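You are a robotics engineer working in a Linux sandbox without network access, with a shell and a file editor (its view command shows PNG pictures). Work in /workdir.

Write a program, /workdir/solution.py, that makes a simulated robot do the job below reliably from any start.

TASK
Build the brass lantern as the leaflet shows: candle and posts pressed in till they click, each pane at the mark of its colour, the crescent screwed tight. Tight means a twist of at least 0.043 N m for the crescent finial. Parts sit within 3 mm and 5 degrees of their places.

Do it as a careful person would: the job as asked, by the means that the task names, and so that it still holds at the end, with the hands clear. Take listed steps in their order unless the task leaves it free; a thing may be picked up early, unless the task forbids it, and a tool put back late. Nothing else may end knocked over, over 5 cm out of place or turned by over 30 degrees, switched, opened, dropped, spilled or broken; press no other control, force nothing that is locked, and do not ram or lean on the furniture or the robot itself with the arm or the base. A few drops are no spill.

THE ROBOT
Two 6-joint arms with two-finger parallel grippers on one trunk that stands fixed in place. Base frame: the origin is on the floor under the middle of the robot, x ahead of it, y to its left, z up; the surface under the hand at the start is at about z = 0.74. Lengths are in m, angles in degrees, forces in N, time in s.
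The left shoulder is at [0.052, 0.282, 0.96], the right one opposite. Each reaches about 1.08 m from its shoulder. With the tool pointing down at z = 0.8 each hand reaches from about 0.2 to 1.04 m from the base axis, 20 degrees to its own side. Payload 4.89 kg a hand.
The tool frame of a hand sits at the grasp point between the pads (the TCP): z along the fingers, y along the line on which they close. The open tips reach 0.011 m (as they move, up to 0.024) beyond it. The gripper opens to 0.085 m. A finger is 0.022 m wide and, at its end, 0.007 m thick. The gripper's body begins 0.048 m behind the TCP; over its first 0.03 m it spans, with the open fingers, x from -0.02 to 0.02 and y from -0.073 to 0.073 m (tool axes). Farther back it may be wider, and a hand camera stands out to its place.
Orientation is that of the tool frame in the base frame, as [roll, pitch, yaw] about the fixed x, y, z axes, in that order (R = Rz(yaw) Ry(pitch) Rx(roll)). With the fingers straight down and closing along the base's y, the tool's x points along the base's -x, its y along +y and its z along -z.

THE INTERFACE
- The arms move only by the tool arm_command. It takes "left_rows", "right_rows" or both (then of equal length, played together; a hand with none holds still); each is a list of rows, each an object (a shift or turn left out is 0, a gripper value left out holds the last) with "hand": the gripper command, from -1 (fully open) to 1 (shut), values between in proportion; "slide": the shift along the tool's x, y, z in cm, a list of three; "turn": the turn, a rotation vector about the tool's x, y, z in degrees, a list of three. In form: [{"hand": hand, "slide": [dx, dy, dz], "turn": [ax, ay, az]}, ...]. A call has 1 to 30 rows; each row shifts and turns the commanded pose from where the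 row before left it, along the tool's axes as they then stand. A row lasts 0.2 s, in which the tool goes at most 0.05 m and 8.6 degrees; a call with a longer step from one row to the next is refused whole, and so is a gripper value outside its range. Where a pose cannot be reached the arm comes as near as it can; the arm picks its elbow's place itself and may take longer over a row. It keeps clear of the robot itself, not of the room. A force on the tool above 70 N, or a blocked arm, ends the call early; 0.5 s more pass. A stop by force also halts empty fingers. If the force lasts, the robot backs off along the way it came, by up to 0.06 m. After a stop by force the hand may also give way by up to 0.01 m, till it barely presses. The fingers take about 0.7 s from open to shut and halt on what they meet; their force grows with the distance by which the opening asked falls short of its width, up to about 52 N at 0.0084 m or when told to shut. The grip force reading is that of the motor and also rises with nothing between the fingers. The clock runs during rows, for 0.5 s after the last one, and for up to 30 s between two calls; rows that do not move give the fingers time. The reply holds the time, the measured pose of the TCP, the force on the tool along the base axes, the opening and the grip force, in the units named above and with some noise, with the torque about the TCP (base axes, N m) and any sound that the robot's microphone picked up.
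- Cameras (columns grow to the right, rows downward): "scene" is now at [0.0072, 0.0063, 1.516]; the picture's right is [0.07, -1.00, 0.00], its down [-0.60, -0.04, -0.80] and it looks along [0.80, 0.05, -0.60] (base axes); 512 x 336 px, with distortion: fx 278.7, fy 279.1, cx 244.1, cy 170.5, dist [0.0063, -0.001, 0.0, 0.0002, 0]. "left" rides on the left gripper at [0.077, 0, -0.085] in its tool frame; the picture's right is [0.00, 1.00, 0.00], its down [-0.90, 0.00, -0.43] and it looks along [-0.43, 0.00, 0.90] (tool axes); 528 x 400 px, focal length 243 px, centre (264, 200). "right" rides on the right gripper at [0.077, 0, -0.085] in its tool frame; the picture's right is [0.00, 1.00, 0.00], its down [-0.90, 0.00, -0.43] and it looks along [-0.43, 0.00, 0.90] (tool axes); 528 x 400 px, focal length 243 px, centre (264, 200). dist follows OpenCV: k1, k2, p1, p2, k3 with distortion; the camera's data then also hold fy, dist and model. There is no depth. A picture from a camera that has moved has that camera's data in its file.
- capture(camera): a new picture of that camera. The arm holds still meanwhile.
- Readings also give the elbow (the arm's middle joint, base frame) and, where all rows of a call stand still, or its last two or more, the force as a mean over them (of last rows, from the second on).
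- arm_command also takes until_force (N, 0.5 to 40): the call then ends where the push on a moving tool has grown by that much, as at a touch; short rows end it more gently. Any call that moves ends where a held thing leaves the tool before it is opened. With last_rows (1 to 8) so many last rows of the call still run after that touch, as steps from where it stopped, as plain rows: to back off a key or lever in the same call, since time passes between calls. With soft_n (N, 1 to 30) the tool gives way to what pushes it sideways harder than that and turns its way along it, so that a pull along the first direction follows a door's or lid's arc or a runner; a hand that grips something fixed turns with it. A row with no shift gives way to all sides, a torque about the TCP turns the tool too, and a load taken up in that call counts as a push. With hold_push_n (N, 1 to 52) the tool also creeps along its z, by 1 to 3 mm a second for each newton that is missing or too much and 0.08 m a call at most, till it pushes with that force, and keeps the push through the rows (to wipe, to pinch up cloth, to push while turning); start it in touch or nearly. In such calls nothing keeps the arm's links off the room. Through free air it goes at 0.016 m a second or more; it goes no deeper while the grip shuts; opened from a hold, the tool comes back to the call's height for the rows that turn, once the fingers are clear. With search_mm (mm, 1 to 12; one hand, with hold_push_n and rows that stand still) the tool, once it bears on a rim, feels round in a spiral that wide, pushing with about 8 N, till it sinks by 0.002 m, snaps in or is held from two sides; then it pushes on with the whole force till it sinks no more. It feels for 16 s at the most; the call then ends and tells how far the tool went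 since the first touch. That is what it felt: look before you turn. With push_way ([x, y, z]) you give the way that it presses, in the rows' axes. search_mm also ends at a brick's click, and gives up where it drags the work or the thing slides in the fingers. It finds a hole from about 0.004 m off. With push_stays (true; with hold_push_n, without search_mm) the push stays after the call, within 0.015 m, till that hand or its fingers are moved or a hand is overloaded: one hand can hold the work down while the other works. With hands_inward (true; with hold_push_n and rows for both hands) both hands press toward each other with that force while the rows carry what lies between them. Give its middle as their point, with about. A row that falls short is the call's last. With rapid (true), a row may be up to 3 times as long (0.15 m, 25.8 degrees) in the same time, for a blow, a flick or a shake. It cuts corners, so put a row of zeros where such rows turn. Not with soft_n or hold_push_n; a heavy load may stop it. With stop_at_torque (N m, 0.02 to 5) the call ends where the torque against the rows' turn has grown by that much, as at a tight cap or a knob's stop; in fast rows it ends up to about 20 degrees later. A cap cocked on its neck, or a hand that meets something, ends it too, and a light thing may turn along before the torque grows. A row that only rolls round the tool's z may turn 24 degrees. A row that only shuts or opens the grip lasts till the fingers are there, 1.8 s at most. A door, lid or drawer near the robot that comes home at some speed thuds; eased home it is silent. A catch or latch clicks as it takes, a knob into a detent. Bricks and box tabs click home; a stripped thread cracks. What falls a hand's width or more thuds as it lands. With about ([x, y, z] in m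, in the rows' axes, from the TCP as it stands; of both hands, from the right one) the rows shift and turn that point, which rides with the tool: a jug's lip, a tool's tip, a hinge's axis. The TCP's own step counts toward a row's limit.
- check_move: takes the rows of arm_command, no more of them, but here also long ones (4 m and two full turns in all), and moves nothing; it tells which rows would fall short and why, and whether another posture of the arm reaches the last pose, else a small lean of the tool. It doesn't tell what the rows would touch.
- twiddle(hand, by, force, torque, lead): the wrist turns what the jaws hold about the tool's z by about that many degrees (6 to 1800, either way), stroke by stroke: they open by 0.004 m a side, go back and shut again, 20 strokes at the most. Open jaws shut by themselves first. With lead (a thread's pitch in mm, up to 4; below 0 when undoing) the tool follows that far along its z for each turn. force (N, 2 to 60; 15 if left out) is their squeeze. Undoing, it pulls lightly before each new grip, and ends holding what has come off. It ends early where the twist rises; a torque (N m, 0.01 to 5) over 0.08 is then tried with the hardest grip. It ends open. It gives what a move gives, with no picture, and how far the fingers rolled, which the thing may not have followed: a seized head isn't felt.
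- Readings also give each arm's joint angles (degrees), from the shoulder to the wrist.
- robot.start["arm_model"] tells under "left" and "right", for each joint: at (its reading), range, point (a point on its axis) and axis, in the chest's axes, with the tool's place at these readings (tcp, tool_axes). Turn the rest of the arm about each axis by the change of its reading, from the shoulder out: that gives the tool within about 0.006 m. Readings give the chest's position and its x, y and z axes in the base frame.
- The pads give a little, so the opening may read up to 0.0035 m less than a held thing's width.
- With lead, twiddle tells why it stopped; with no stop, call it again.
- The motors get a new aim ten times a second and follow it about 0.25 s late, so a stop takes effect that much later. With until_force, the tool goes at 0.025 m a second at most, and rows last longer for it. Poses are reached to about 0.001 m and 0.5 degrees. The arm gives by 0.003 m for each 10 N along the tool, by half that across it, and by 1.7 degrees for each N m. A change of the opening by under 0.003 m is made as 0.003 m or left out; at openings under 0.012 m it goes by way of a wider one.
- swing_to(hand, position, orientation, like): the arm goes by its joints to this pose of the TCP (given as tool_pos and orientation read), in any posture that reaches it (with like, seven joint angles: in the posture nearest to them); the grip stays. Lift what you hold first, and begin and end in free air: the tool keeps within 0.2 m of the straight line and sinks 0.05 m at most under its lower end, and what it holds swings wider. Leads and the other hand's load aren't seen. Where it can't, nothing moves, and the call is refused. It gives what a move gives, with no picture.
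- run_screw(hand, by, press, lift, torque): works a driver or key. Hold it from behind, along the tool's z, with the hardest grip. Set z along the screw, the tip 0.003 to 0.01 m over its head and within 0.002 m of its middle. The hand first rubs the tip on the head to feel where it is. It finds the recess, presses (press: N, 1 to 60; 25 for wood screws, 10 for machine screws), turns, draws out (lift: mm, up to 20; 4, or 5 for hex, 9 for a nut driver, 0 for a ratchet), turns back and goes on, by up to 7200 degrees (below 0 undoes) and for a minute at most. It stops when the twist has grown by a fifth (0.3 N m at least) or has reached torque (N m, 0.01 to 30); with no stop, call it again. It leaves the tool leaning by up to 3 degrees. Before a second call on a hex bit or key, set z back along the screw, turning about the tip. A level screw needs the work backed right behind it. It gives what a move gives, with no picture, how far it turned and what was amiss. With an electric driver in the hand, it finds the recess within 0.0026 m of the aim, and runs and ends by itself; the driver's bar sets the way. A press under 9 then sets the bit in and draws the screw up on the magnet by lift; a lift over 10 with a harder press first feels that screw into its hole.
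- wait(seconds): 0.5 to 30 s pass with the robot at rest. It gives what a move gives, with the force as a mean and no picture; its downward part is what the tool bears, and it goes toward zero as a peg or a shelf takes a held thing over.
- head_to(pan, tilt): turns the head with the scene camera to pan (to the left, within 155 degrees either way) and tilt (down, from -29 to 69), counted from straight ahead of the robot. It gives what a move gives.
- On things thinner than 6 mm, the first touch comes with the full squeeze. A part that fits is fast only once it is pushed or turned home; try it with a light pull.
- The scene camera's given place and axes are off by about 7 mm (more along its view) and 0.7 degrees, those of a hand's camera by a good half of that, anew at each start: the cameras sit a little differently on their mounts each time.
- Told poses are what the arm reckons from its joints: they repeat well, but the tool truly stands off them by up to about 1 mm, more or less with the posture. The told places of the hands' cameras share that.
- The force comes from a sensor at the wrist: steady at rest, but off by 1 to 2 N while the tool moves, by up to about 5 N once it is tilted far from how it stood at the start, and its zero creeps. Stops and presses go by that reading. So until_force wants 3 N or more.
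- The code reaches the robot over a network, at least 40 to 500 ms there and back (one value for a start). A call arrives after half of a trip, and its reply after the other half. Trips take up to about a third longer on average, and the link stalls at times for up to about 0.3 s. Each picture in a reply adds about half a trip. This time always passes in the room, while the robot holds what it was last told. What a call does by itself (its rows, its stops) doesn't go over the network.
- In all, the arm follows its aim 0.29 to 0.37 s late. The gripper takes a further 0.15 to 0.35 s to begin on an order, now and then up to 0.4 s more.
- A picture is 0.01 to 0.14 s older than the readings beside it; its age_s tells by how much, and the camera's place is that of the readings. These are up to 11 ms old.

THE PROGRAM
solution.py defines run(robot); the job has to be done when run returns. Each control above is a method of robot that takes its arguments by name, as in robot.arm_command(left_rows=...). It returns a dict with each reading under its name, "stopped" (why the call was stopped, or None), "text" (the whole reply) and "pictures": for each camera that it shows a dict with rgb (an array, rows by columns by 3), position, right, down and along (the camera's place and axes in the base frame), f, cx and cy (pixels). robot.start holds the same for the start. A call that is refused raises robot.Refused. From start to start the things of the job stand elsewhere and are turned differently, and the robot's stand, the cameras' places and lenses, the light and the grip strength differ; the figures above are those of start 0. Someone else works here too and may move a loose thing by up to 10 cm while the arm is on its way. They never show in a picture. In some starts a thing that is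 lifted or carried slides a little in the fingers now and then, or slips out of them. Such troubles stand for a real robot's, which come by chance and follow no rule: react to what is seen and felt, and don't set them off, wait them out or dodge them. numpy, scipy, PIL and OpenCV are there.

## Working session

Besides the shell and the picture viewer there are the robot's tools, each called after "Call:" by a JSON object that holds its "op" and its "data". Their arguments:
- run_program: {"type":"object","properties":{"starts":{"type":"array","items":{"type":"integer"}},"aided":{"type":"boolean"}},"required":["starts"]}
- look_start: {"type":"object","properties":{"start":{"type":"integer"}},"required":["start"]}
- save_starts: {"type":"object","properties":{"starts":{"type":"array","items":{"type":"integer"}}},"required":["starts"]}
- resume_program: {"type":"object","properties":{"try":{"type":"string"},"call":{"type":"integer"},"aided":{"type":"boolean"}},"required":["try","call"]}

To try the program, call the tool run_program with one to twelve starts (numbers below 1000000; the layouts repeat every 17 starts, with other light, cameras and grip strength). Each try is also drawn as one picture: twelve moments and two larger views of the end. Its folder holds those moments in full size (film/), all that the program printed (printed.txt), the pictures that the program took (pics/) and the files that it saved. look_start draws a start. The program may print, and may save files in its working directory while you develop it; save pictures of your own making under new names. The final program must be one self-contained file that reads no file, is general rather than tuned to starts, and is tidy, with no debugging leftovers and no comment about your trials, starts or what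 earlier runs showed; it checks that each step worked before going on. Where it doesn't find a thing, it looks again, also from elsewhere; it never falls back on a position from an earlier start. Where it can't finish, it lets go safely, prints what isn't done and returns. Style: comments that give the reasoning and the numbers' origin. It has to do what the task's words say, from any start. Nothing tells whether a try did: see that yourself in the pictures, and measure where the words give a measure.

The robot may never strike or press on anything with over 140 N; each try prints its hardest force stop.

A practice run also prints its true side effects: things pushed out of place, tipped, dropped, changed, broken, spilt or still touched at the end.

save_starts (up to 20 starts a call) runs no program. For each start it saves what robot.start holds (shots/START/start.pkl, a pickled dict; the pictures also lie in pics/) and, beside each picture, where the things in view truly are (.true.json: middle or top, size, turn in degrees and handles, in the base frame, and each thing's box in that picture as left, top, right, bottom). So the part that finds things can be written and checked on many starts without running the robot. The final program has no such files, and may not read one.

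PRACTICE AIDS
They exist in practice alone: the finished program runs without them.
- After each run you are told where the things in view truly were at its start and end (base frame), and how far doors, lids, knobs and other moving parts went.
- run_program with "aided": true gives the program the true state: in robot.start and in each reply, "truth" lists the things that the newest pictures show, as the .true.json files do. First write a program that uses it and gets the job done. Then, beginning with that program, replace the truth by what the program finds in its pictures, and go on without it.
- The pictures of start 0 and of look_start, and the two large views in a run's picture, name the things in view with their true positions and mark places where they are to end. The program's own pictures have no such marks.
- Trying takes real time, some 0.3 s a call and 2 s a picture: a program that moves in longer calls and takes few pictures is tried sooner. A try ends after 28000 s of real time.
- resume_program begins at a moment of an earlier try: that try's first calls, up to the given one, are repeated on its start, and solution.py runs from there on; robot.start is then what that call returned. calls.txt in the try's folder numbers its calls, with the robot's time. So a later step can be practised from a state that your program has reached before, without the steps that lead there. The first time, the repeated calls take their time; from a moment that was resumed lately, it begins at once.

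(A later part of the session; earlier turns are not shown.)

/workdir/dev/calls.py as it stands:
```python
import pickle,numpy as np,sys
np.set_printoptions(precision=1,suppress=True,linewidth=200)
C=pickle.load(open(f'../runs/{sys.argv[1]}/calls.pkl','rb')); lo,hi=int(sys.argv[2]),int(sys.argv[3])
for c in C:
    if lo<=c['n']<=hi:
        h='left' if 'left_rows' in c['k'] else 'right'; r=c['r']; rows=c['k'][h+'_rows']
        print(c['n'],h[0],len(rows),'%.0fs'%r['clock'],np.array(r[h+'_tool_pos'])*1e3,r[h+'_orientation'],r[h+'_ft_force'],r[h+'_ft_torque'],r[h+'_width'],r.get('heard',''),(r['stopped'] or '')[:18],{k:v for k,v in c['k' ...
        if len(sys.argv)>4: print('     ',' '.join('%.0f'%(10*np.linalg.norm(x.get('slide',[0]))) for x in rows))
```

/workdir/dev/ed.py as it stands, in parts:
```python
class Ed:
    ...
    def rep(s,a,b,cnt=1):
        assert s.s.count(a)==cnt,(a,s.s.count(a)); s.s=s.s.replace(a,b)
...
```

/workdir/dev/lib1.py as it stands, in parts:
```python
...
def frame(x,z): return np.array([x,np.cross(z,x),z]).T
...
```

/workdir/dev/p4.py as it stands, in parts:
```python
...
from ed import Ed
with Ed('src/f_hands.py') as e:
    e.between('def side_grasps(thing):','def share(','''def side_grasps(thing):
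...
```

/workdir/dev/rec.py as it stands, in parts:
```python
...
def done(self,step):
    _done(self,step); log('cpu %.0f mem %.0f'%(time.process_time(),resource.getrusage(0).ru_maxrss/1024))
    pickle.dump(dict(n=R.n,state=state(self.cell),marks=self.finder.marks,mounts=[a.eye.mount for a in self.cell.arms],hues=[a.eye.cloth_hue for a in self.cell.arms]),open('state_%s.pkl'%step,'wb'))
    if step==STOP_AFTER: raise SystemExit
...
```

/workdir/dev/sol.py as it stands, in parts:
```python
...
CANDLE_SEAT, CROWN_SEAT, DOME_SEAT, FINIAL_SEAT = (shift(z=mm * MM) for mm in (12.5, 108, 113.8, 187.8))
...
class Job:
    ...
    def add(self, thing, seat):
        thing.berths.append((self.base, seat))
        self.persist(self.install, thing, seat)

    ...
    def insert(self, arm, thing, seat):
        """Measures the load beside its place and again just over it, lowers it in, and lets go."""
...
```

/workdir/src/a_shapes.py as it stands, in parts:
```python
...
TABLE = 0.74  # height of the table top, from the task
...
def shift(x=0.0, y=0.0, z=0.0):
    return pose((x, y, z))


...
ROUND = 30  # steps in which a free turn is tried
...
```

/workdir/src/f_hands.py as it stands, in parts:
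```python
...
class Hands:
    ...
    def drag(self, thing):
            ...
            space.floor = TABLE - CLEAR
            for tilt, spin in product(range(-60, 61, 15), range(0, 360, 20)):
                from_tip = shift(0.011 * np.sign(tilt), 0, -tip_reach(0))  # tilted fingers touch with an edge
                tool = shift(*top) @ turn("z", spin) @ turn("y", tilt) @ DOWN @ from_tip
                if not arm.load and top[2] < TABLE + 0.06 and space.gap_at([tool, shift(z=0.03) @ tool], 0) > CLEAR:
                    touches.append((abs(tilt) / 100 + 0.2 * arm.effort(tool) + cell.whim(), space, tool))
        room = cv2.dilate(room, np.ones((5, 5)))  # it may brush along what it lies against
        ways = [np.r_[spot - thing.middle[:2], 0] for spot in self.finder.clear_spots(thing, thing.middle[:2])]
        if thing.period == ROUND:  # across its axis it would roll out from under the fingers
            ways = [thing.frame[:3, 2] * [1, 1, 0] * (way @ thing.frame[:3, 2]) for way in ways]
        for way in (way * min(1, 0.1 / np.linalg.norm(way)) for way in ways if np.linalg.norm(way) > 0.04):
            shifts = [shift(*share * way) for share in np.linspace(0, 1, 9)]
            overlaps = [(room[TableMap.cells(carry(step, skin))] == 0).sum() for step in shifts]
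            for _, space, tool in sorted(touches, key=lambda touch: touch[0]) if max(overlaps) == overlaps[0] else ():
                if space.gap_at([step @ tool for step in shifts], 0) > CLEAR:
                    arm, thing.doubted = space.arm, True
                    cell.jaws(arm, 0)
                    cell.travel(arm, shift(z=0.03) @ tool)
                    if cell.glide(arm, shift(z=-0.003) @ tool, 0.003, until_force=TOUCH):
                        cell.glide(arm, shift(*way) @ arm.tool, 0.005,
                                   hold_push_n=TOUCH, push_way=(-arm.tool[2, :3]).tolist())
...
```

```bash
cd /workdir; cat src/e_finder.py; cat dev/zoo.py; cat dev/mkresume.py; cat dev/build.py
```

```text
# ---------------------------------------------------------------------------------------------
# Finding the things
# ---------------------------------------------------------------------------------------------

# (x, y, heading, tilt, distance) of views that show the right half of the table from several sides.
TOUR = [(0.68, -0.2, 20, -10, 0.42), (0.85, -0.25, -50, 5, 0.42), (0.98, -0.3, 0, 10, 0.38),
        (0.82, -0.25, 10, 0, 0.42), (0.85, -0.15, 55, 15, 0.4), (0.82, -0.1, 100, 0, 0.42)]
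SECOND_TOUR = [(0.62, -0.05, 80, -15, 0.42), (0.65, -0.38, 0, -15, 0.42), (0.9, -0.45, -20, 5, 0.38),
               (1.0, -0.3, 35, 15, 0.36), (1.0, -0.05, 20, 15, 0.34), (0.85, -0.1, -30, -5, 0.36)]
# Shares of an outline that lie on edges: a solid in its place has 0.6 to 0.9, a misplaced one mostly under 0.3.
SURE, SUPPORTED = 0.56, 0.45


class Finder:
    def __init__(self, cell):
        self.cell = cell
        self.base, post_rack, pane_rack = Thing("base"), Thing("post rack"), Thing("pane rack")
        self.posts = [Thing("post", hole, post_rack, POST_HOLES) for hole in POST_HOLES]
        self.panes = [Thing("pane", groove, pane_rack, PANE_GROOVES) for groove in PANE_GROOVES]
        self.loose = {name: Thing(name) for name in ("crown", "dome", "candle", "finial")}
        cell.things = [self.base, post_rack, pane_rack, *self.loose.values(), *self.posts, *self.panes]
        for thing in cell.things:
            thing.doubted = not thing.on
        self.marks = None

    def views_from(self, arm, stations):
        """Pictures from those stations (point, heading, tilt, distance) to which there is a way."""
        views, space = [], Space(self.cell, arm)
        for point, heading, tilt, distance in stations:
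            tool = viewpoint(point, heading * arm.side, tilt, distance)
            if not arm.load and space.gap_at([tool], FULL_OPENING) > TIGHT:
                with suppress(NoWay):
                    self.cell.travel(arm, tool, FULL_OPENING)
                    views.append(self.cell.look(arm))
        return views

    def tour(self, stations):
        views = []
        for arm in self.cell.arms:
            if not arm.other.load:
                self.cell.park(arm.other)
            views += self.views_from(arm, [((x, y * arm.side, TABLE), *rest) for x, y, *rest in stations])
        return views

    def known(self):
        return [thing for thing in self.cell.things if not thing.doubted and not (thing.on and thing.on.doubted)]

    def doubted(self):
        return [thing for thing in self.cell.things if thing.doubted]

    def settle(self, thing, views, spread, alone=False):
        """Fits a thing, alone or with all that stands in it, to the nearest views, and gives the fitted guess."""
        views = sorted(views, key=lambda view: -view.shows(*view.project(thing.middle[None])).sum()
                       + np.linalg.norm(view.camera[:3, 3] - thing.middle))[:7]
        guess = Guess([thing] if alone else self.cell.group(thing), spread)
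        things = list(dict.fromkeys(self.known() + self.cell.group(thing.on or thing)))
        fit([guess], views, things, 6, view_spread=[1] * len(views))
        guess.support *= guess.points > 40
        return guess

    def standing(self, part, views):
        """The support for a part in its berth. In a rack it counts double, as brass hardly shows against wood."""
        support = self.settle(part, views, (1.5, 1.5, 1.5, 2, 2, 2)).support
        return support if part.on is self.base else min(2 * support, 1)

    def search(self, thing, views, table_map, enough):
        """Looks for a thing in its berths and all over the table, in each way that it can rest. Unless the best
        find has enough support the thing stays doubted, but is left there for a closer look."""
        group, trials = self.cell.group(thing), [(0, 0, thing.frame, None)]
        local = [inverse(thing.frame) @ member.frame for member in group]

        def put(frame):
            for member, within in zip(group, local):
                member.frame = frame @ within

        for rest in thing.kind.rests:
            layout = [(member.shape, rest @ within) for member, within in zip(group, local)]
            for score, spot in table_map.search(layout, thing.period if lean_of(rest) < 1 else 360):
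                put(spot @ rest)
                support = self.settle(thing, views, (6, 6, 0, 0, 0, 8)).support
                trials.append((score * support ** 2, support, thing.frame, None))
        for thing.on, thing.frame in self.cell.vacant(thing):
            support = self.standing(thing, views)
            trials.append((0.5 * support ** 2 * (support > SUPPORTED), support, thing.frame, thing.on))
        _, support, frame, thing.on = max(trials, key=lambda trial: trial[0])
        thing.doubted = support < enough
        put(frame)

    def looks_round(self, thing, distance=0.33):
        """Pictures from several sides of the place where a thing is thought to be, by the nearer hand if it can."""
        views, point = [], thing.middle
        stations = [(point, *slant, distance) for slant in ((-35, 0), (15, 15), (75, 0), (40, 25))]
        for arm in sorted(self.cell.arms, key=lambda arm: arm.side * point[1]):
            if len(views) < 3:
                views += self.views_from(arm, stations)
        return views

    def survey(self):
        """Finds all things, and reads the colours of the marks and panes."""
        cell = self.cell
        views = [cell.view(arm, cell.robot.start) for arm in cell.arms]
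        for count, stations in enumerate((TOUR, None, SECOND_TOUR, None) * 2):
            if count == 4:  # someone may have moved a thing between the pictures
                views = []
                for thing in cell.things:
                    thing.doubted = not thing.on
            if stations:
                views += self.tour(stations)
            else:  # a closer look at what is missing, or else at the colours
                for thing in self.doubted() or [self.base, self.panes[0].on]:
                    views += self.looks_round(thing)
            # Big things first: they show how the cameras sit, which sharpens the map for the small ones.
            for names in (("base",), ("post rack", "pane rack", "crown", "dome"), ("candle", "finial")):
                table_map = TableMap(views, self.known())
                for thing in self.doubted():
                    if thing.name in names:
                        self.search(thing, views, table_map, SURE if stations else SUPPORTED)
                guesses = [Guess(cell.group(thing), (4, 4, 0, 0, 0, 3)) for thing in self.known() if not thing.on]
                if guesses:
                    fit(guesses, views, self.known(), 6, mount_spread=(3, 0.4))
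            if not self.doubted() and self.read_colours(views):
                cell.floor, cell.to_edge = TABLE, table_map.distance_to_edge()
                cell.backdrop = table_map.backdrop(cell.things)
                across = TableMap.YS[cell.to_edge.any(0)]  # a wall can only stand beyond the table
                cell.left, cell.right = max(cell.left, across.max()), min(cell.right, across.min())
                return
        missing = ", ".join(thing.name for thing in self.doubted())
        raise Trouble(f"not found: {missing}" if missing else "the panes' colours don't match the marks")

    def read_colours(self, views):
        def colour(frame, ys, zs):
            points = carry(frame, [(0, y * MM, z * MM) for y, z in product(ys, zs)])
            u, v = np.hstack([view.eye.true_hues(view.rgb_at(points, self.cell.things)) for view in views])
            # With wood showing through it, blue glass comes as far as (0.6, 0.3); red begins at (1.2, -0.3).
            return 0 if len(u) < 15 else RED if np.median(u) > 0.9 else BLUE if np.median(v) > -0.2 else GREEN

        marks = [colour(self.base.frame @ turn("z", 30 + 60 * side) @ shift(60.3 * MM), range(-12, 13, 4), [28])
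                 for side in range(6)]
        colours = [colour(pane.frame @ turn("z", 90), (-10, 0, 10), range(35, 90, 10)) for pane in self.panes]
        if sorted(marks) != sorted(colours) or not all(marks):
            return False
        self.marks, self.base.shape, self.base.period = marks, base_shape(tuple(marks)), 360
        for pane, stuff in zip(self.panes, colours):
            pane.colour, pane.shape = stuff, pane_shape(stuff)
        return True

    def calibrate(self):
        """Measures how each camera sits on its hand. Near and far views from several sides tell a shift from a turn."""
        for arm in self.cell.arms:
            stations = [(-50, -12, 0.2), (0, -5, 0.33), (30, 20, 0.2), (110, -12, 0.2), (70, 0, 0.28)]
            views = self.views_from(arm, [(self.base.middle, *station) for station in stations])
            if len(views) > 2 and not self.base.doubted:
                fit([Guess([self.base], (4, 4, 0, 0, 0, 3))], views, self.known(), 8, (3, 0.4), [0.3] * len(views))

    def clear_doubts(self):
        """Finds all doubted things again. With one hand full the other may not get to see them all,
        but only the base can't wait."""
        for thing in self.cell.things:
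            if thing.doubted:
                try:
                    found = self.find_again(thing)
                finally:
                    self.cell.floor = TABLE
                if not found and (thing is self.base or not any(arm.load for arm in self.cell.arms)):
                    raise Lost(f"the {thing.name} can't be found")

    def find_again(self, thing):
        """Looks for a thing that may have moved or fallen: round where it was, and then all over the table.
        Each tour begins with new pictures, as the thing may have moved on since the last."""
        cell, foot, views = self.cell, thing.frame[:3, 3], []
        before = Guess(cell.group(thing), np.zeros(6))
        for arm in cell.arms:
            if padded(arm.balls())[:, 2].min() < ABOVE_ALL + 0.03 and not arm.load:
                cell.park(arm)
        for stations in (None, None, TOUR, None, SECOND_TOUR + TOUR, None, TOUR, None):
            cell.floor, enough = ABOVE_ALL, SUPPORTED if views and not stations else SURE
            views = self.tour(stations) if stations else views + self.looks_round(thing)
            if not views:
                continue
            thing.doubted = self.settle(thing, views, (3, 3, 0, 0, 0, 3)).support < SURE + 0.1
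            if thing.doubted:
                self.search(thing, views, TableMap(views, self.known()), enough)
                if thing.kind.depth and not thing.on:  # one of the small parts
                    self.choose(thing, [thing.frame] + leaning_poses(thing, views, self.known()), views, foot)
                elif thing.doubted and "rack" in thing.name:
                    self.take_stock(thing, views)
            lying = thing.kind.side_grip and not (thing.doubted or thing.on)
            if lying and all(other.kind.side_grip for other in self.doubted()):
                # Nothing tall is astray, so the hand can go low. Only from there do a post's two ends look different.
                cell.floor = TABLE
                near = self.looks_round(thing, 0.17)
                self.choose(thing, [thing.frame], near if len(near) > 1 else near + views, foot)
                views += near
            if not thing.doubted:
                return True
        before.undo()
        return False

    def take_stock(self, rack, views):
        """If the rack itself is where it is thought to be, the parts that aren't seen in it are to be looked for."""
        if self.settle(rack, views, np.zeros(6), alone=True).support > SUPPORTED:
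            for part in self.cell.group(rack)[1:]:
                if self.standing(part, views) < SUPPORTED:
                    part.on, part.doubted = None, True

    def choose(self, thing, frames, views, foot):
        """Leaves a loose part in the best fit from some poses, each tried both ways round. A pane looks the same
        both ways; it will have toppled away from where its foot came down."""
        flip, trials = shift(*thing.shape.middle) @ turn("y", 180) @ shift(*-thing.shape.middle), []
        for frame in frames:
            for thing.frame in (frame, frame @ flip):
                guess = self.settle(thing, views, (4, 4, 4, 8, 8, 8))
                likelier = np.linalg.norm(thing.frame[:2, 3] - foot[:2]) < np.linalg.norm(thing.middle[:2] - foot[:2])
                trials.append((guess.merit * (1.06 if likelier else 1), guess.support, thing.frame))
        _, support, thing.frame = max(trials, key=lambda trial: trial[0])
        thing.doubted, laid = support < SUPPORTED, thing.laid()
        if abs(carry(laid, thing.shape.corners) - carry(thing.frame, thing.shape.corners)).max() < 3 * MM:
            thing.frame = laid

    def clear_spots(self, thing, wanted, movable=(), planned=(), pitch=7):
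        """Places on the table for a thing, best first: near the wanted one, and a hand's width from the edge and
        the other things, more from tall ones. The movable things count for less, planned ones as if they were there."""
        xs, ys = np.meshgrid(TableMap.XS, TableMap.YS, indexing="ij")
        cost = 0.25 * np.hypot(xs - wanted[0], ys - wanted[1]) + 1.5 * np.maximum(0.21 - self.cell.to_edge, 0)
        cost[self.cell.to_edge < 0.11] = np.inf
        if thing is self.base:  # an arm can work on the lantern's top up to 0.84 m away, if the other can make room
            cost += 4 * np.maximum(np.hypot(xs - shoulder(1)[0], abs(ys) - shoulder(1)[1]) - 0.84, 0)
            cost += 2 * np.maximum(abs(ys) - 0.13, 0)
        else:  # within these bounds a part can be gripped whichever way it comes to lie
            cost += np.maximum(abs(ys) - 0.3, 0) + np.maximum(abs(xs - 0.75) - 0.15, 0)
        for other in [*self.cell.things, *planned]:
            if not other.on and not self.cell.holder(other) and other is not thing:
                group = self.cell.group(other)
                distance = TableMap.distance_to(group)
                tall = any(member.middle[2] > TABLE + 0.03 for member in group)
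                crowding = 2 * np.maximum(0.14 - distance, 0) + tall * np.maximum(0.19 - distance, 0)
                crowding[distance < thing.shape.radius + 0.012] = np.inf
                cost += np.minimum(crowding, 0.11) if other in movable else crowding
        xs, ys, cost = (layer[::pitch, ::pitch].ravel() for layer in (xs, ys, cost))
        return [(xs[k], ys[k]) for k in np.argsort(cost) if np.isfinite(cost[k])]
# is there a way to take a part from poses in which it may land?  zoo.py RUN n kind [filter]
from rp import *
import sol
class Got(Exception): pass
def got(how):
    def f(*a,**k): raise Got(how(*a,**k) if callable(how) else how)
    return f
def outcome(job,thing,seat):
    c,h=job.cell,job.hands
    h.pick=got(lambda arm,t,g,lift=None:('move ' if lift else 'top ' if any(g is x for x in top_grasps(t.kind)) else 'side ')+'%s lean %.0f ov %.0f w %.0f'%(arm.name[0],180-lean_of(t.frame@g.tool),g.overlap*1e3,g.width*1e3))
    c.jaws=lambda *a:None; c.travel=lambda *a:None; G=[]
    def glide(arm,goal,*a,**k):
        if 'hold_push_n' in k: raise Got('DRAG %s'%((goal[:2,3]-arm.tool[:2,3])*1e3).round())
        return True
    c.glide=glide
    try: job.take(thing,seat)
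    except Got as e: return str(e)
    except Trouble as e: return 'FAIL '+str(e)
def M(x=0,y=0,z=0): return shift(x*MM,y*MM,z*MM)
def lean(edge,h,ang,t,L):
    """foot on the table, lying over an edge at distance `edge` along -y and height h"""
    return M(0,-edge-h/np.tan(np.radians(ang))-t*np.sin(np.radians(ang)),t*np.cos(np.radians(ang)))@turn('x',ang-90)
def zoo(job,kind):
    f=job.finder; rack=job.cell.things[2 if kind=='pane' else 1]; B=job.base.frame
    R=rack.frame if rack.frame[0,1]>0 else rack.frame@turn('z',180)   # -y faces the robot
    Z=[]
    if kind=='pane':
        for y in (-32,32):
            for x in (-45,0,45): Z.append(('edge in groove %d %d'%(x,y),R@M(x-50,y,28.4)@turn('y',90)))
            for a in (15,35,60): Z.append(('slant in groove %d %d'%(a,y),R@M(0,y,8+20.4*np.sin(np.radians(a)))@turn('y',a)))
        for a,y in ((0,0),(0,-25),(90,-22),(45,-25)): Z.append(('flat on rack %d %d'%(a,y),R@M(0,y,28.2)@turn('z',a)@M(-50)@turn('x',90)@turn('y',90)))
        Z.append(('on rack against far row',R@M(0,-25,27)@turn('x',-33)))
        for s,e in ((0,55),(90,100),(-90,100),(180,55)):
            for a in (17,35,65): Z.append(('leans on rack %d %d'%(s,a),R@turn('z',s)@lean(e,26,a,2.2,99.5)))
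            Z.append(('long edge leans on rack %d'%s,R@turn('z',s)@lean(e,26,50,2.2,40)@M(-50,0,20.4)@turn('y',90)))
            for g in (1,12): Z.append(('beside rack %d gap %d'%(s,g),R@turn('z',s)@M(-50,-e-g-20.4,2.2)@turn('x',90)@turn('y',90)))
        for s in range(0,360,120):
            for a in (22,60): Z.append(('leans on base %d %d'%(s,a),B@turn('z',s)@lean(66,28,a,2.2,99.5)))
            Z.append(('beside base %d'%s,B@turn('z',s)@M(-50,-70-20.4,2.2)@turn('x',90)@turn('y',90)))
            Z.append(('inside base %d'%s,B@turn('z',s)@M(0,-26,13)@turn('x',25)))
    else:
        t={'post':6.7,'candle':18,'finial':11.75}[kind]; L={'post':113,'candle':63,'finial':49}[kind]
        lie=turn('y',90) if kind!='finial' else turn('z',-90)@turn('x',-102)
        for a,y in ((0,0),(0,-25),(90,-15),(45,-25)): Z.append(('on rack %d %d'%(a,y),R@M(0,y,23.5+t)@turn('z',a)@M(-L/2)@lie))
        for s,e in ((0,50),(90,80),(-90,80),(180,50)):
            for a in (15,35,65) if kind=='post' else (): Z.append(('leans on rack %d %d'%(s,a),R@turn('z',s)@lean(e,23.5,a,t,L)))
            for g in (0,8): Z.append(('beside rack %d gap %d'%(s,g),R@turn('z',s)@M(-L/2,-e-g-t,t)@lie))
            Z.append(('foot to rack %d'%s,R@turn('z',s)@M(0,-e-1,t)@turn('z',-90)@lie))
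        for s in range(0,360,120):
            for a in (20,60) if kind=='post' else (): Z.append(('leans on base %d %d'%(s,a),B@turn('z',s)@lean(66,28,a,t,L)))
            Z.append(('beside base %d'%s,B@turn('z',s)@M(-L/2,-69-t,t)@lie))
            if kind=='post':
                Z.append(('across base %d'%s,B@turn('z',s)@M(-56,-32,28+t)@lie))
                Z.append(('inside base %d'%s,B@turn('z',s)@M(-22,-30,16)@turn('y',75)))
        x0=job.cell.backdrop[job.cell.backdrop[:,2]<TABLE+.005]; x0=x0[abs(x0[:,1])<.15][:,0].min()
        if x0>1.1: return Z
        for y in (0,-.08,.15):
            for a in (90,-90,0,180,45): 
                T=Thing(kind,turn('z',a)@M(-L/2,0,t)@lie); far=carry(T.frame,T.shape.corners)[:,0].max()
                Z.append(('leaflet %.2f y %.2f %d'%(x0,y,a),shift(x0+.003-far,y,TABLE)@T.frame))
        for y in (0,.3):
            for a in (90,0,180): Z.append(('near edge y %.1f %d'%(y,a),shift(.515+(L/2*MM if a!=90 else 0),y,TABLE)@turn('z',a)@M(-L/2,0,t)@lie))
    return Z
if __name__=='__main__':
    run,n,kind=sys.argv[1],int(sys.argv[2]),sys.argv[3]; job=replay(run,n); c=job.cell
    for a in c.arms:
        a.load=None; a.tool=a.home; a.joints=joints_for(a.side,a.home); a.opening=.085
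    thing=min((t for t in c.things if t.name==kind and t.on is not job.base),key=lambda t:(t.on is not None,t.middle[0])); thing.on=None
    taken=[t.frame for t in c.things if t.name==kind and t.on is job.base]
    seat=next(s for s in {'pane':PANE_SEATS,'post':POST_SEATS,'candle':[CANDLE_SEAT],'finial':[FINIAL_SEAT]}[kind] if all(apart(job.base.frame@s,f)[0]>.01 for f in taken))
    every=list(c.things)
    for name,F in zoo(job,kind):
        if len(sys.argv)>4 and sys.argv[4] not in name: continue
        thing.frame=F; thing.doubted=False; tree=cKDTree(carry(F,thing.shape.core)); t0=time.time()
        hit=[o for o in every if o is not thing and tree.query(carry(o.frame,o.shape.skin))[0].min()<(.002 if o.name in('pane','post') and o.on is not job.base else .0012)]
        if any('rack' not in o.name and o.name!='base' and (not o.on or o.on is job.base) for o in hit): print(name.ljust(30),'(blocked by %s)'%hit[-1].name); continue
        c.things[:]=[o for o in every if o not in hit or not o.on]
        r=outcome(job,thing,seat)
        if r[:4] in('FAIL','DRAG') and kind in('post','pane') and 'rack' in name:
            c.things[:]=[o for o in every if o.name!=kind or o is thing or o.on is job.base]; r=r[:17].replace(' no hand can ','')+' / '+outcome(job,thing,seat)
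        print(name.ljust(28),r[:46],flush=True)
# mkresume.py RUN n  -> dev/resume.py : embeds what the program knew at that moment; define go_on(job) in a further dev file
from rp import *
import json
import base64,zlib
run,n=sys.argv[1],int(sys.argv[2]); job=replay(run,n); c=job.cell; P=[p for p in job.P if p['n']<=n]
S=dict(state=P[-1]['state'],marks=pickle.load(open(f'../runs/{run}/state_base.pkl','rb'))['marks'],eyes={p['h']:(p['mount'].tolist(),[float(x) for x in p['hue']]) for p in P},
       backdrop=c.backdrop.round(3).tolist(),to_edge=(c.to_edge*1e3).astype(np.uint8 if c.to_edge.max()<.255 else np.uint16).tolist(),lr=(float(c.left),float(c.right)))
S['state']=[(a,None if b is None else int(b),F.tolist(),on,bool(d)) for a,b,F,on,d in S['state']]; S['marks']=[int(m) for m in S['marks']]
open('resume.py','w').write('''
import base64,zlib,json
S=json.loads(zlib.decompress(base64.b64decode(%r)))
_init=Job.__init__
def init(self,robot):
    robot.start=dict(robot.start,pictures={h:robot.capture(camera=h)['pictures'][h] for h in ('left','right')}); _init(self,robot); c=self.cell; f=self.finder
    for t,(nm,col,F,on,d) in zip(c.things,S['state']):
        t.frame,t.on,t.colour,t.doubted=np.array(F),c.things[on] if on is not None else None,col,False
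        if col: t.shape=pane_shape(col)
        t.home=t.clicked=t.on is self.base
    f.marks=S['marks']; self.base.shape,self.base.period=base_shape(tuple(f.marks)),360
    for a in c.arms: a.eye.mount,a.eye.cloth_hue=np.array(S['eyes'][a.name][0]),S['eyes'][a.name][1]
    c.floor,c.backdrop,c.to_edge,(c.left,c.right)=TABLE,np.array(S['backdrop']),np.array(S['to_edge'])*MM,S['lr']
Job.__init__=init; Job.build=lambda self:go_on(self)
'''%base64.b64encode(zlib.compress(json.dumps(S).encode())).decode())
import glob,os,sys
D=os.path.dirname(os.path.dirname(os.path.abspath(__file__)))
def source(): return ''.join(open(f).read() for f in sorted(glob.glob(D+'/src/*.py')))
def load():
    import types
    open(D+'/dev/sol.py','w').write(source())
    sys.path.insert(0,D+'/dev'); import sol; return sol
if __name__=='__main__':
    s=source()
    for f in sys.argv[1:]: s+='\n\n'+open(f).read()
    open(D+'/solution.py','w').write(s); compile(s,'solution.py','exec')
```

```bash
cd /workdir/dev; export OMP_NUM_THREADS=1 OPENBLAS_NUM_THREADS=1
python - <<'E'
import sys; sys.path.insert(0,'.')
from ed import Ed
import os; os.chdir('..')
with Ed('src/f_hands.py') as e:
    e.rep('''        if thing.period == ROUND:  # across its axis it would roll out from under the fingers
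            ways = [thing.frame[:3, 2] * [1, 1, 0] * (way @ thing.frame[:3, 2]) for way in ways]
        for way in (way * min(1, 0.1 / np.linalg.norm(way)) for way in ways if np.linalg.norm(way) > 0.04):
''','''        if thing.name in ("post", "candle"):  # across its axis it would roll out from under the fingers
            axis = thing.frame[:3, 2] * [1, 1, 0]
            ways = [axis * (way @ axis) for way in sorted(ways, key=lambda way: abs(np.cross(way, axis)[2]) > 0.015)]
        for way in (way * min(1, 0.16 / np.linalg.norm(way)) for way in ways if np.linalg.norm(way) > 0.04):
''')
    e.rep("np.linspace(0, 1, 9)]\n            overlaps","np.linspace(0, 1, 13)]\n            overlaps")
E
cat rp.py; cat dragtest.py; sed -n 640,700p ../runs/030_start211/calls.txt | cut -c1-150
```

```text
# rebuild a Job from a recorded view:  job=replay(run,n)
from vw import *
class Start:
    class Refused(Exception): pass
def reading(p):
    r={}
    for h,T in p['tools'].items():
        r[h+'_tool_pos']=T[:3,3].tolist(); r[h+'_orientation']=Rotation.from_matrix(T[:3,:3]).as_euler('xyz',degrees=True).tolist(); r[h+'_width']=p['w'][h]; r[h+'_ft_force']=r[h+'_ft_torque']=[0,0,0]
    r['pictures']={h:{'rgb':np.zeros((400,528,3),np.uint8)} for h in p['tools']}
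    return r
def replay(run,n,call=None):
    P=load(run); p=[p for p in P if p['n']<=n][-1]
    R=Start(); R.start=reading(p); job=Job(R); c=job.cell
    for t,(nm,col,F,on,d) in zip(c.things,p['state']):
        t.frame,t.on,t.colour=F,c.things[on] if on is not None else None,col; t.doubted=False
        if col: t.shape=pane_shape(col)
    eyes={}; V=[view_of(q,eyes) for q in P if q['n']<=26]; q=next(q for q in P if not any(s[4] for s in q['state'])); T0=things_of(q['state'])
    M=TableMap(V,T0); c.floor,c.backdrop,c.to_edge=TABLE,M.backdrop(T0),M.distance_to_edge(); ac=TableMap.YS[c.to_edge.any(0)]; c.left,c.right=max(c.left,ac.max()),min(c.right,ac.min())
    for a in c.arms:
        if a.name in p['load']: a.hold(c.things[p['load'][a.name]])
    job.P=P; job.C=pickle.load(open(f'../runs/{run}/calls.pkl','rb'))
    return job
def goto(job,n):
    r=[c for c in job.C if c['n']<=n][-1]['r']
    for a in job.cell.arms: a.read(r)
# ---- dev only: lays a pane and a post on the table and drags them
def build(self):
    f,c,h=self.finder,self.cell,self.hands
    f.survey()
    for t in (min(f.panes,key=lambda p:p.middle[0]),min(f.posts,key=lambda p:p.middle[0])):
        arm,g=next(h.picks(t,top_grasps(t.kind))); h.pick(arm,t,g)
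        x,y=f.clear_spots(t,WORK_PLACE)[0]
        goal=shift(x,y,TABLE+.005)@turn('z',yaw_of(t.frame))@turn('x',20)@inverse(arm.in_hand)
        c.travel(arm,shift(z=.03)@goal); c.glide(arm,goal); h.let_go(arm,.04)
        t.frame=t.laid(); t.doubted=True; f.clear_doubts()
        for k in range(2):
            before=t.middle; log('lies',t.name,before*1e3,t.frame[:3,2],true_off(t))
            _cs=f.clear_spots; want=before[:2]+[(0.07,0.02),(-.03,-.07)][k]; f.clear_spots=lambda *a,**kk:[want]
            n0=len(CALLS); r=h.drag(t); f.clear_spots=_cs
            for x in CALLS[n0:]: log('   ',x['n'],{a:b for a,b in x['k'].items() if 'rows' not in a},[(x['r'][s+'_tool_pos'],x['r'][s+'_ft_force']) for s in ('left','right') if s+'_rows' in x['k']],x['r']['stopped'])
            f.clear_doubts(); print('dragged',t.name,r,(t.middle-before)*1e3,'wanted',(want-before[:2])*1e3)
Job.build=build
640 1254.7 s arm_command
641 1256.3 s arm_command
642 1257.9 s arm_command
643 1259.5 s arm_command
644 1261.2 s arm_command
645 1268.0 s arm_command
646 1270.0 s arm_command
647 1271.7 s arm_command
648 1274.3 s arm_command
649 1275.5 s arm_command
650 1277.1 s arm_command
651 1282.5 s arm_command
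652 1286.5 s arm_command
653 1289.0 s arm_command
654 1289.2 s capture
655 1291.8 s arm_command
656 1292.0 s capture
657 1294.8 s arm_command
658 1295.1 s capture
659 1297.6 s arm_command
660 1297.8 s capture
661 1301.7 s arm_command
662 1306.6 s arm_command
663 1309.6 s arm_command
664 1311.9 s arm_command
665 1316.9 s arm_command
666 1320.5 s arm_command
667 1322.6 s arm_command
668 1322.8 s capture
669 1324.8 s arm_command
670 1325.0 s capture
671 1329.4 s arm_command
672 1331.4 s arm_command
673 1331.6 s capture
674 1334.1 s arm_command
675 1336.1 s arm_command
676 1339.3 s arm_command
677 1341.6 s arm_command
678 1345.7 s arm_command
679 1350.5 s arm_command
680 1354.0 s arm_command
681 1355.8 s arm_command
682 1356.0 s capture
683 1358.1 s arm_command
684 1358.3 s capture
685 1362.7 s arm_command
686 1362.9 s capture
687 1365.2 s arm_command
688 1371.1 s arm_command
689 1374.1 s arm_command
690 1376.1 s arm_command
691 1380.2 s arm_command
692 1386.4 s arm_command
693 1390.8 s arm_command
694 1393.6 s arm_command
695 1393.8 s capture
696 1395.9 s arm_command
697 1396.1 s capture
698 1400.4 s arm_command
699 1400.6 s capture
700 1404.0 s arm_command
```

```bash
cd /workdir/dev; export OMP_NUM_THREADS=1 OPENBLAS_NUM_THREADS=1
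(timeout 550 python zoo.py 034_start211 575 finial > /tmp/zf.txt 2>&1 &) ; timeout 550 python zoo.py 034_start110 150 post > /tmp/zp.txt 2>&1; sleep 5; cat /tmp/zf.txt; echo; cat /tmp/zp.txt
```

```text
on rack 0 0                  side l lean 2 ov 9 w 24
on rack 0 -25                side l lean 2 ov 9 w 24
on rack 90 -15               side l lean 2 ov 9 w 24
on rack 45 -25               side l lean 2 ov 9 w 24
beside rack 0 gap 0          DRAG [-10. 160.]
beside rack 0 gap 8          move l lean 0 ov 6 w 49
foot to rack 0               DRAG [ 14. 159.]
beside rack 90 gap 0         DRAG [155. -40.]
beside rack 90 gap 8         move r lean 14 ov 3 w 49
foot to rack 90              DRAG [157. -29.]
beside rack -90 gap 0        DRAG [ 46. 127.]
beside rack -90 gap 8        move l lean 0 ov 6 w 49
foot to rack -90             DRAG [ 46. 114.]
beside rack 180 gap 0        DRAG [ 55. 150.]
beside rack 180 gap 8        move l lean 0 ov 6 w 49
foot to rack 180             DRAG [ 46. 153.]
beside base 0                DRAG [155.  39.]
beside base 120              DRAG [160.  -7.]
beside base 240              DRAG [  27. -158.]
leaflet 1.10 y 0.00 90       FAIL no hand can grip the finial
leaflet 1.10 y 0.00 -90      FAIL no hand can grip the finial
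leaflet 1.10 y 0.00 0        FAIL no hand can grip the finial
leaflet 1.10 y 0.00 180      FAIL no hand can grip the finial
leaflet 1.10 y 0.00 45       FAIL no hand can grip the finial
leaflet 1.10 y -0.08 90      FAIL no hand can grip the finial
leaflet 1.10 y -0.08 -90     FAIL no hand can grip the finial
leaflet 1.10 y -0.08 0       DRAG [ -39. -154.]
leaflet 1.10 y -0.08 180     FAIL no hand can grip the finial
leaflet 1.10 y -0.08 45      side r lean 44 ov 3 w 24
leaflet 1.10 y 0.15 90       DRAG [-142.   73.]
leaflet 1.10 y 0.15 -90      DRAG [-143.   72.]
leaflet 1.10 y 0.15 0        side l lean 30 ov 5 w 24
leaflet 1.10 y 0.15 180      DRAG [-141.   76.]
leaflet 1.10 y 0.15 45       DRAG [-141.   76.]
near edge y 0.0 90           side r lean 2 ov 10 w 24
near edge y 0.0 0            side l lean 2 ov 10 w 24
near edge y 0.0 180          side l lean 2 ov 10 w 24
near edge y 0.3 90           side l lean 2 ov 10 w 24
near edge y 0.3 0            side l lean 2 ov 10 w 24
near edge y 0.3 180          side l lean 2 ov 10 w 24

on rack 0 0                  FAIL the post is  / side l lean 0 ov 3 w 13
on rack 0 -25                FAIL the post is  / side l lean 0 ov 3 w 13
on rack 90 -15               side l lean 28 ov 4 w 13
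on rack 45 -25               side l lean 0 ov 3 w 13
leans on rack 0 15           side l lean 1 ov 14 w 13
leans on rack 0 35           side l lean 35 ov 3 w 13
leans on rack 0 65           top l lean 12 ov 24 w 13
beside rack 0 gap 0          FAIL the post is  / DRAG [  88. -133.]
beside rack 0 gap 8          FAIL the post is  / DRAG [  88. -133.]
foot to rack 0               side l lean 14 ov 3 w 13
leans on rack 90 15          side l lean 1 ov 14 w 13
leans on rack 90 35          side l lean 7 ov 14 w 13
leans on rack 90 65          side l lean 23 ov 5 w 13
beside rack 90 gap 0         FAIL the post is  / DRAG [-133.  -88.]
beside rack 90 gap 8         FAIL the post is  / DRAG [-103.  -68.]
foot to rack 90              side l lean 0 ov 6 w 13
leans on rack -90 15         side l lean 1 ov 14 w 13
leans on rack -90 35         side l lean 35 ov 3 w 13
leans on rack -90 65         side l lean 23 ov 5 w 13
beside rack -90 gap 0        FAIL the post is  / DRAG [133.  88.]
beside rack -90 gap 8        FAIL the post is  / DRAG [133.  88.]
foot to rack -90             side l lean 0 ov 6 w 13
leans on rack 180 15         side l lean 1 ov 14 w 13
leans on rack 180 35         side l lean 7 ov 14 w 13
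leans on rack 180 65         top l lean 16 ov 24 w 13
beside rack 180 gap 0        FAIL the post is  / DRAG [  88. -133.]
beside rack 180 gap 8        FAIL the post is  / DRAG [  88. -133.]
foot to rack 180             side l lean 14 ov 3 w 13
leans on base 0 20           side r lean 6 ov 16 w 13
leans on base 0 60           top r lean 30 ov 26 w 13
beside base 0                DRAG [120. 106.]
across base 0                side r lean 0 ov 3 w 13
inside base 0                move r lean 1 ov 3 w 13
leans on base 120 20         side l lean 6 ov 16 w 13
leans on base 120 60         top l lean 30 ov 26 w 13
beside base 120              DRAG [120. -40.]
across base 120              side l lean 0 ov 3 w 13
inside base 120              move l lean 1 ov 3 w 13
leans on base 240 20         side r lean 6 ov 16 w 13
leans on base 240 60         top r lean 18 ov 24 w 13
beside base 240              DRAG [-32. 157.]
across base 240              side l lean 0 ov 3 w 13
inside base 240              move r lean 1 ov 3 w 13
```

```bash
cd /workdir/dev; cat rec.py; cat > goon_fin.py <<'E'
def go_on(job):
    fin=job.finder.loose['finial']; fin.on=None; fin.home=False
    fin.frame=shift(1.0,-0.05,TABLE)@fin.kind.rests[0]; fin.doubted=True
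    job.to_do=['finial']
    job.add(fin,FINIAL_SEAT); job.done('finial')
E
cd ..; python dev/build.py dev/rec.py dev/resume.py dev/goon_fin.py; cat runs/030_start211/printed.txt | head -30; python dev/calls.py 034_start211 570 580 | cut -c1-200
```

```text
# ---- dev only: logging and recording
import pickle,time,traceback,resource
np.set_printoptions(precision=1,suppress=True,linewidth=200)
STOP_AFTER=None
class Rec:
    def __init__(s,robot): s.r=robot; s.start=robot.start; s.Refused=robot.Refused; s.n=0; s.clock=0; s.truth=robot.start.get('truth',[]); s.last=robot.start
    def arm_command(s,**k):
        r=s.r.arm_command(**k); s.n+=1; s.clock=r['clock']; s.last=r
        CALLS.append(dict(n=s.n,k={a:b for a,b in k.items()},r={a:b for a,b in r.items() if a not in('pictures','text','truth')}))
        odd={a:b for a,b in r.items() if not a.startswith(('left_','right_','chest','head','right joints','left joints','stopped')) and a not in('stops so far','text','truth','pictures','clock','taken')}
        if odd and odd!={'heard':'snap'}: print('ODD',odd)
        if r['stopped'] and 'as much as was asked' not in r['stopped']: log('STOP',r['stopped'][:200])
        return r
    def capture(s,**k):
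        r=s.r.capture(**k); s.n+=1; s.truth=r.get('truth',[]); return r
R=None; PICS=[]; CALLS=[]
LOG=open('log.txt','w'); _print=print
def log(*a): _print('[%d %.0fs]'%(R.n,R.clock),*a,file=LOG,flush=True)
def print(*a):
    log(*a)
    if not str(a[0]).startswith('Done') or 'finial' in str(a[0]): _print('[%d]'%R.n,*a)
def state(cell): return [(t.name,t.colour,t.frame,cell.things.index(t.on) if t.on else None,t.doubted) for t in cell.things]
_view=Cell.view
def view(self,arm,reply):
    v=_view(self,arm,reply)
    PICS.append(dict(n=R.n,h=arm.name,tools={a.name:a.tool for a in self.arms},w={a.name:a.opening for a in self.arms},mount=arm.eye.mount,hue=arm.eye.cloth_hue,state=state(self),truth=R.truth,
        load={a.name:self.things.index(a.load) for a in self.arms if a.load}))
    return v
Cell.view=view
def true_off(t):
    c=[x for x in R.truth if t.name in x['name'] and ('rack' in x['name'])==('rack' in t.name)]
    if not c: return None
    x=min(c,key=lambda x:np.linalg.norm(x['centre']-t.middle)); return ((np.array(x['centre'])-t.middle)*1e3,x['tilt'])
def mmdeg(a,b): s=step_between(a,b); return np.r_[s[:3]*1e3,np.degrees(s[3:])]
_fit=fit; LAST=[]
def fit(guesses,*a,**k):
    _fit(guesses,*a,**k); LAST.append([(g.things[0].name,g.points,round(float(g.support),2)) for g in guesses])
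def wrap(cls,name,before,after):
    f=getattr(cls,name)
    def g(self,*a,**k):
        b=before(self,*a,**k); LAST.clear()
        r=f(self,*a,**k); after(self,b,r,*a,**k); return r
    setattr(cls,name,g)
no=lambda *a,**k:None
wrap(Finder,'search',no,lambda s,b,r,t,*a:log('search',t.name,'NOT FOUND' if t.doubted else t.middle*1e3,[l[0][1:] for l in LAST]))
wrap(Finder,'choose',no,lambda s,b,r,t,*a:log('choose',t.name,'NOT FOUND' if t.doubted else '',t.middle*1e3,'axis',t.frame[:3,2].round(2).tolist(),[l[0][1:] for l in LAST],'truth',true_off(t)))
wrap(Finder,'calibrate',no,lambda s,b,r:log('calib',LAST,[mmdeg(MOUNT,a.eye.mount) for a in s.cell.arms],'base',s.base.middle*1e3,true_off(s.base)))
wrap(Finder,'survey',no,lambda s,b,r:log('survey',LAST[-1],[mmdeg(MOUNT,a.eye.mount) for a in s.cell.arms],s.marks))
wrap(Hands,'pick',lambda s,a,t,g,**k:t.frame,lambda s,b,r,a,t,g,**k:log('pick',t.name,a.name,'tilt %.0f'%(180-lean_of(a.tool)),'w %.1f'%(a.opening*1e3),LAST,'F',a.force))
wrap(Hands,'measure',lambda s,a,*k,**kk:(a.in_hand,s.finder.base.frame),lambda s,b,r,a,ref,rough,*k:log(' measure',r,'rough' if rough else 'fine',mmdeg(b[0],a.in_hand),'base',mmdeg(b[1],s.finder.base.frame)[[0,1,5]],' '.join('%d/%.2f'%l[0][1:] for l in LAST),LAST[-1][1:],'truth',true_off(a.load)))
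TR=[]
_follow=Cell.follow
def follow(self,arm,tools,settle=False,**o):
    r=_follow(self,arm,tools,settle,**o)
    if settle: TR.append((arm.tool,arm.force))
    return r
Cell.follow=follow
def pre(s,a,seated,c): TR.clear(); return a.force,((a.tool@a.in_hand)[:2,3]-(seated@a.in_hand)[:2,3])*1e3 if a.load else 0
wrap(Job,'press',pre,lambda s,b,r,a,seated,c:log(' press',r,'start',b[1],' '.join('(%.1f %.1f %.1f|%.0f %.0f %.0f)'%(*(T[:3,3]-seated[:3,3])*1e3,*(F-b[0])) for T,F in TR)))
wrap(Job,'start_thread',lambda s,a,p:R.n,lambda s,b,r,a,p:log(' thread',' '.join('%s(%.1f %.1f %.1f|%.1f)'%('S' if 'search_mm' in c['k'] else 'H' if 'hold_push_n' in c['k'] else '',*(np.array(c['r'][a.name+'_tool_pos'])-p[:3,3])*1e3,c['r'][a.name+'_ft_force'][2]) for c in CALLS if c['n']>b and len(c['k'])>1)))
wrap(Job,'check',no,lambda s,b,r,t:log(' check',t.name,LAST[:3],'truth',true_off(t)))
wrap(Hands,'close_on',no,lambda s,b,r,a,t,g:log(' close',t.name,r,[(round(c['r'][a.name+'_width']*1e3,1),c['r'][a.name+'_ft_force']) for c in CALLS[-3:]]) if not r or a.other.load else 0)
wrap(Job,'is_tight',no,lambda s,b,r,a,z:log(' tight',r,a.torque[2],z,a.tool[2,3]))
wrap(Job,'move',no,lambda s,b,r,t,sp:log('moved',t.name,t.middle*1e3))
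wrap(Job,'push_home',no,lambda s,b,r,t:print('pushed home',t.name))
_done=Job.done
def done(self,step):
    _done(self,step); log('cpu %.0f mem %.0f'%(time.process_time(),resource.getrusage(0).ru_maxrss/1024))
    pickle.dump(dict(n=R.n,state=state(self.cell),marks=self.finder.marks,mounts=[a.eye.mount for a in self.cell.arms],hues=[a.eye.cloth_hue for a in self.cell.arms]),open('state_%s.pkl'%step,'wb'))
    if step==STOP_AFTER: raise SystemExit
Job.done=done
_run=run
def run(robot):
    global R; R=Rec(robot)
    try: _run(R)
    except SystemExit: pass
    except Exception: print(traceback.format_exc())
    pickle.dump(PICS,open('views.pkl','wb')); pickle.dump(CALLS,open('calls.pkl','wb'))
Done: base.
Done: candle.
Done: posts.
Done: panes.
Done: crown.
Done: dome.
Trying again: the finial can't be put in as it is held.
Trying again: the finial slipped out of the left hand.
Trying again: the finial had to be drawn into the open.
Trying again: the finial had to be drawn into the open.
Trying again: the finial had to be drawn into the open.
Trying again: the finial had to be drawn into the open.
Trying again: the finial had to be drawn into the open.
Trying again: the finial had to be drawn into the open.
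Trying again: the finial had to be drawn into the open.
Trying again: the finial had to be drawn into the open.
Trying again: the finial had to be drawn into the open.
Trying again: the finial had to be drawn into the open.
Trying again: the finial had to be drawn into the open.
Giving up: the finial had to be drawn into the open. Not done: finial.Traceback (most recent call last):
  File "/workdir/dev/calls.py", line 3, in <module>
    C=pickle.load(open(f'../runs/{sys.argv[1]}/calls.pkl','rb')); lo,hi=int(sys.argv[2]),int(sys.argv[3])
                  ~~~~^^^^^^^^^^^^^^^^^^^^^^^^^^^^^^^^^^^^^^^^^
FileNotFoundError: [Errno 2] No such file or directory: '../runs/034_start211/calls.pkl'
```

Call:
{"op": "resume_program", "data": {"try": "030_start211", "call": 653, "aided": true}}

```text
start 211: the program ran to its end; ended at 1760 s after 189 calls; force stops 0; side effects: none; picture: runs/035_start211/film.png
truly, at the start (base frame, m): lantern base middle [0.913, -0.179, 0.754], turned -145.0 degrees; red pane middle [0.847, -0.369, 0.798], turned -90.0 degrees; green pane middle [0.912, -0.498, 0.798], turned -90.0 degrees; blue pane middle [0.848, -0.434, 0.798], turned -90.0 degrees; red pane middle [0.912, -0.433, 0.798], turned -90.0 degrees; green pane middle [0.848, -0.499, 0.798], turned -90.0 degrees; blue pane middle [0.911, -0.368, 0.798], turned -90.0 degrees; lantern crown middle [1.005, 0.018, 0.747], turned -90.0 degrees; lantern dome middle [0.734, -0.165, 0.781], turned -165.0 degrees; battery candle middle [0.897, 0.077, 0.758], turned -75.0 degrees; lantern post middle [0.73, 0.108, 0.806], turned -94.0 degrees; lantern post middle [0.727, 0.053, 0.806], turned -94.0 degrees; lantern post middle [0.724, -0.002, 0.806], turned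 -94.0 degrees; lantern post middle [0.786, 0.104, 0.806], turned -94.0 degrees; lantern post middle [0.783, 0.049, 0.806], turned -94.0 degrees; lantern post middle [0.779, -0.006, 0.806], turned -94.0 degrees
truly, at the end (base frame, m): lantern base middle [0.681, -0.15, 0.754], turned -146.0 degrees; blue pane middle [0.628, -0.155, 0.802], turned -86.0 degrees; red pane middle [0.66, -0.196, 0.802], turned -25.0 degrees; green pane middle [0.653, -0.109, 0.802], turned -146.0 degrees; lantern crown middle [0.68, -0.151, 0.855], turned -86.0 degrees; lantern dome middle [0.68, -0.151, 0.896], turned -147.0 degrees; lantern post middle [0.633, -0.183, 0.811], turned -116.0 degrees; lantern post middle [0.685, -0.208, 0.811], turned -116.0 degrees; lantern post middle [0.676, -0.093, 0.811], turned -116.0 degrees; lantern post middle [0.628, -0.125, 0.811], turned -119.0 degrees; crescent finial middle [1.061, -0.085, 0.748], turned 17.0 degrees; grooved block middle [0.88, -0.433, 0.753], turned -90.0 degrees; drilled block middle [0.755, 0.051, 0.752], turned -94.0 degrees
[15] Trying again: the finial had to be drawn into the open.
[28] Trying again: the finial had to be drawn into the open.
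[41] Trying again: the finial had to be drawn into the open.
[55] Trying again: the finial had to be drawn into the open.
[69] Trying again: the finial had to be drawn into the open.
[82] Trying again: the finial had to be drawn into the open.
[95] Trying again: the finial had to be drawn into the open.
[108] Trying again: the finial had to be drawn into the open.
[121] Trying again: the finial had to be drawn into the open.
[135] Trying again: the finial had to be drawn into the open.
[148] Trying again: the finial had to be drawn into the open.
[161] Trying again: the finial had to be drawn into the open.
[174] Trying again: the finial had to be drawn into the open.
[187] Giving up: the finial had to be drawn into the open. Not done: finial.
```

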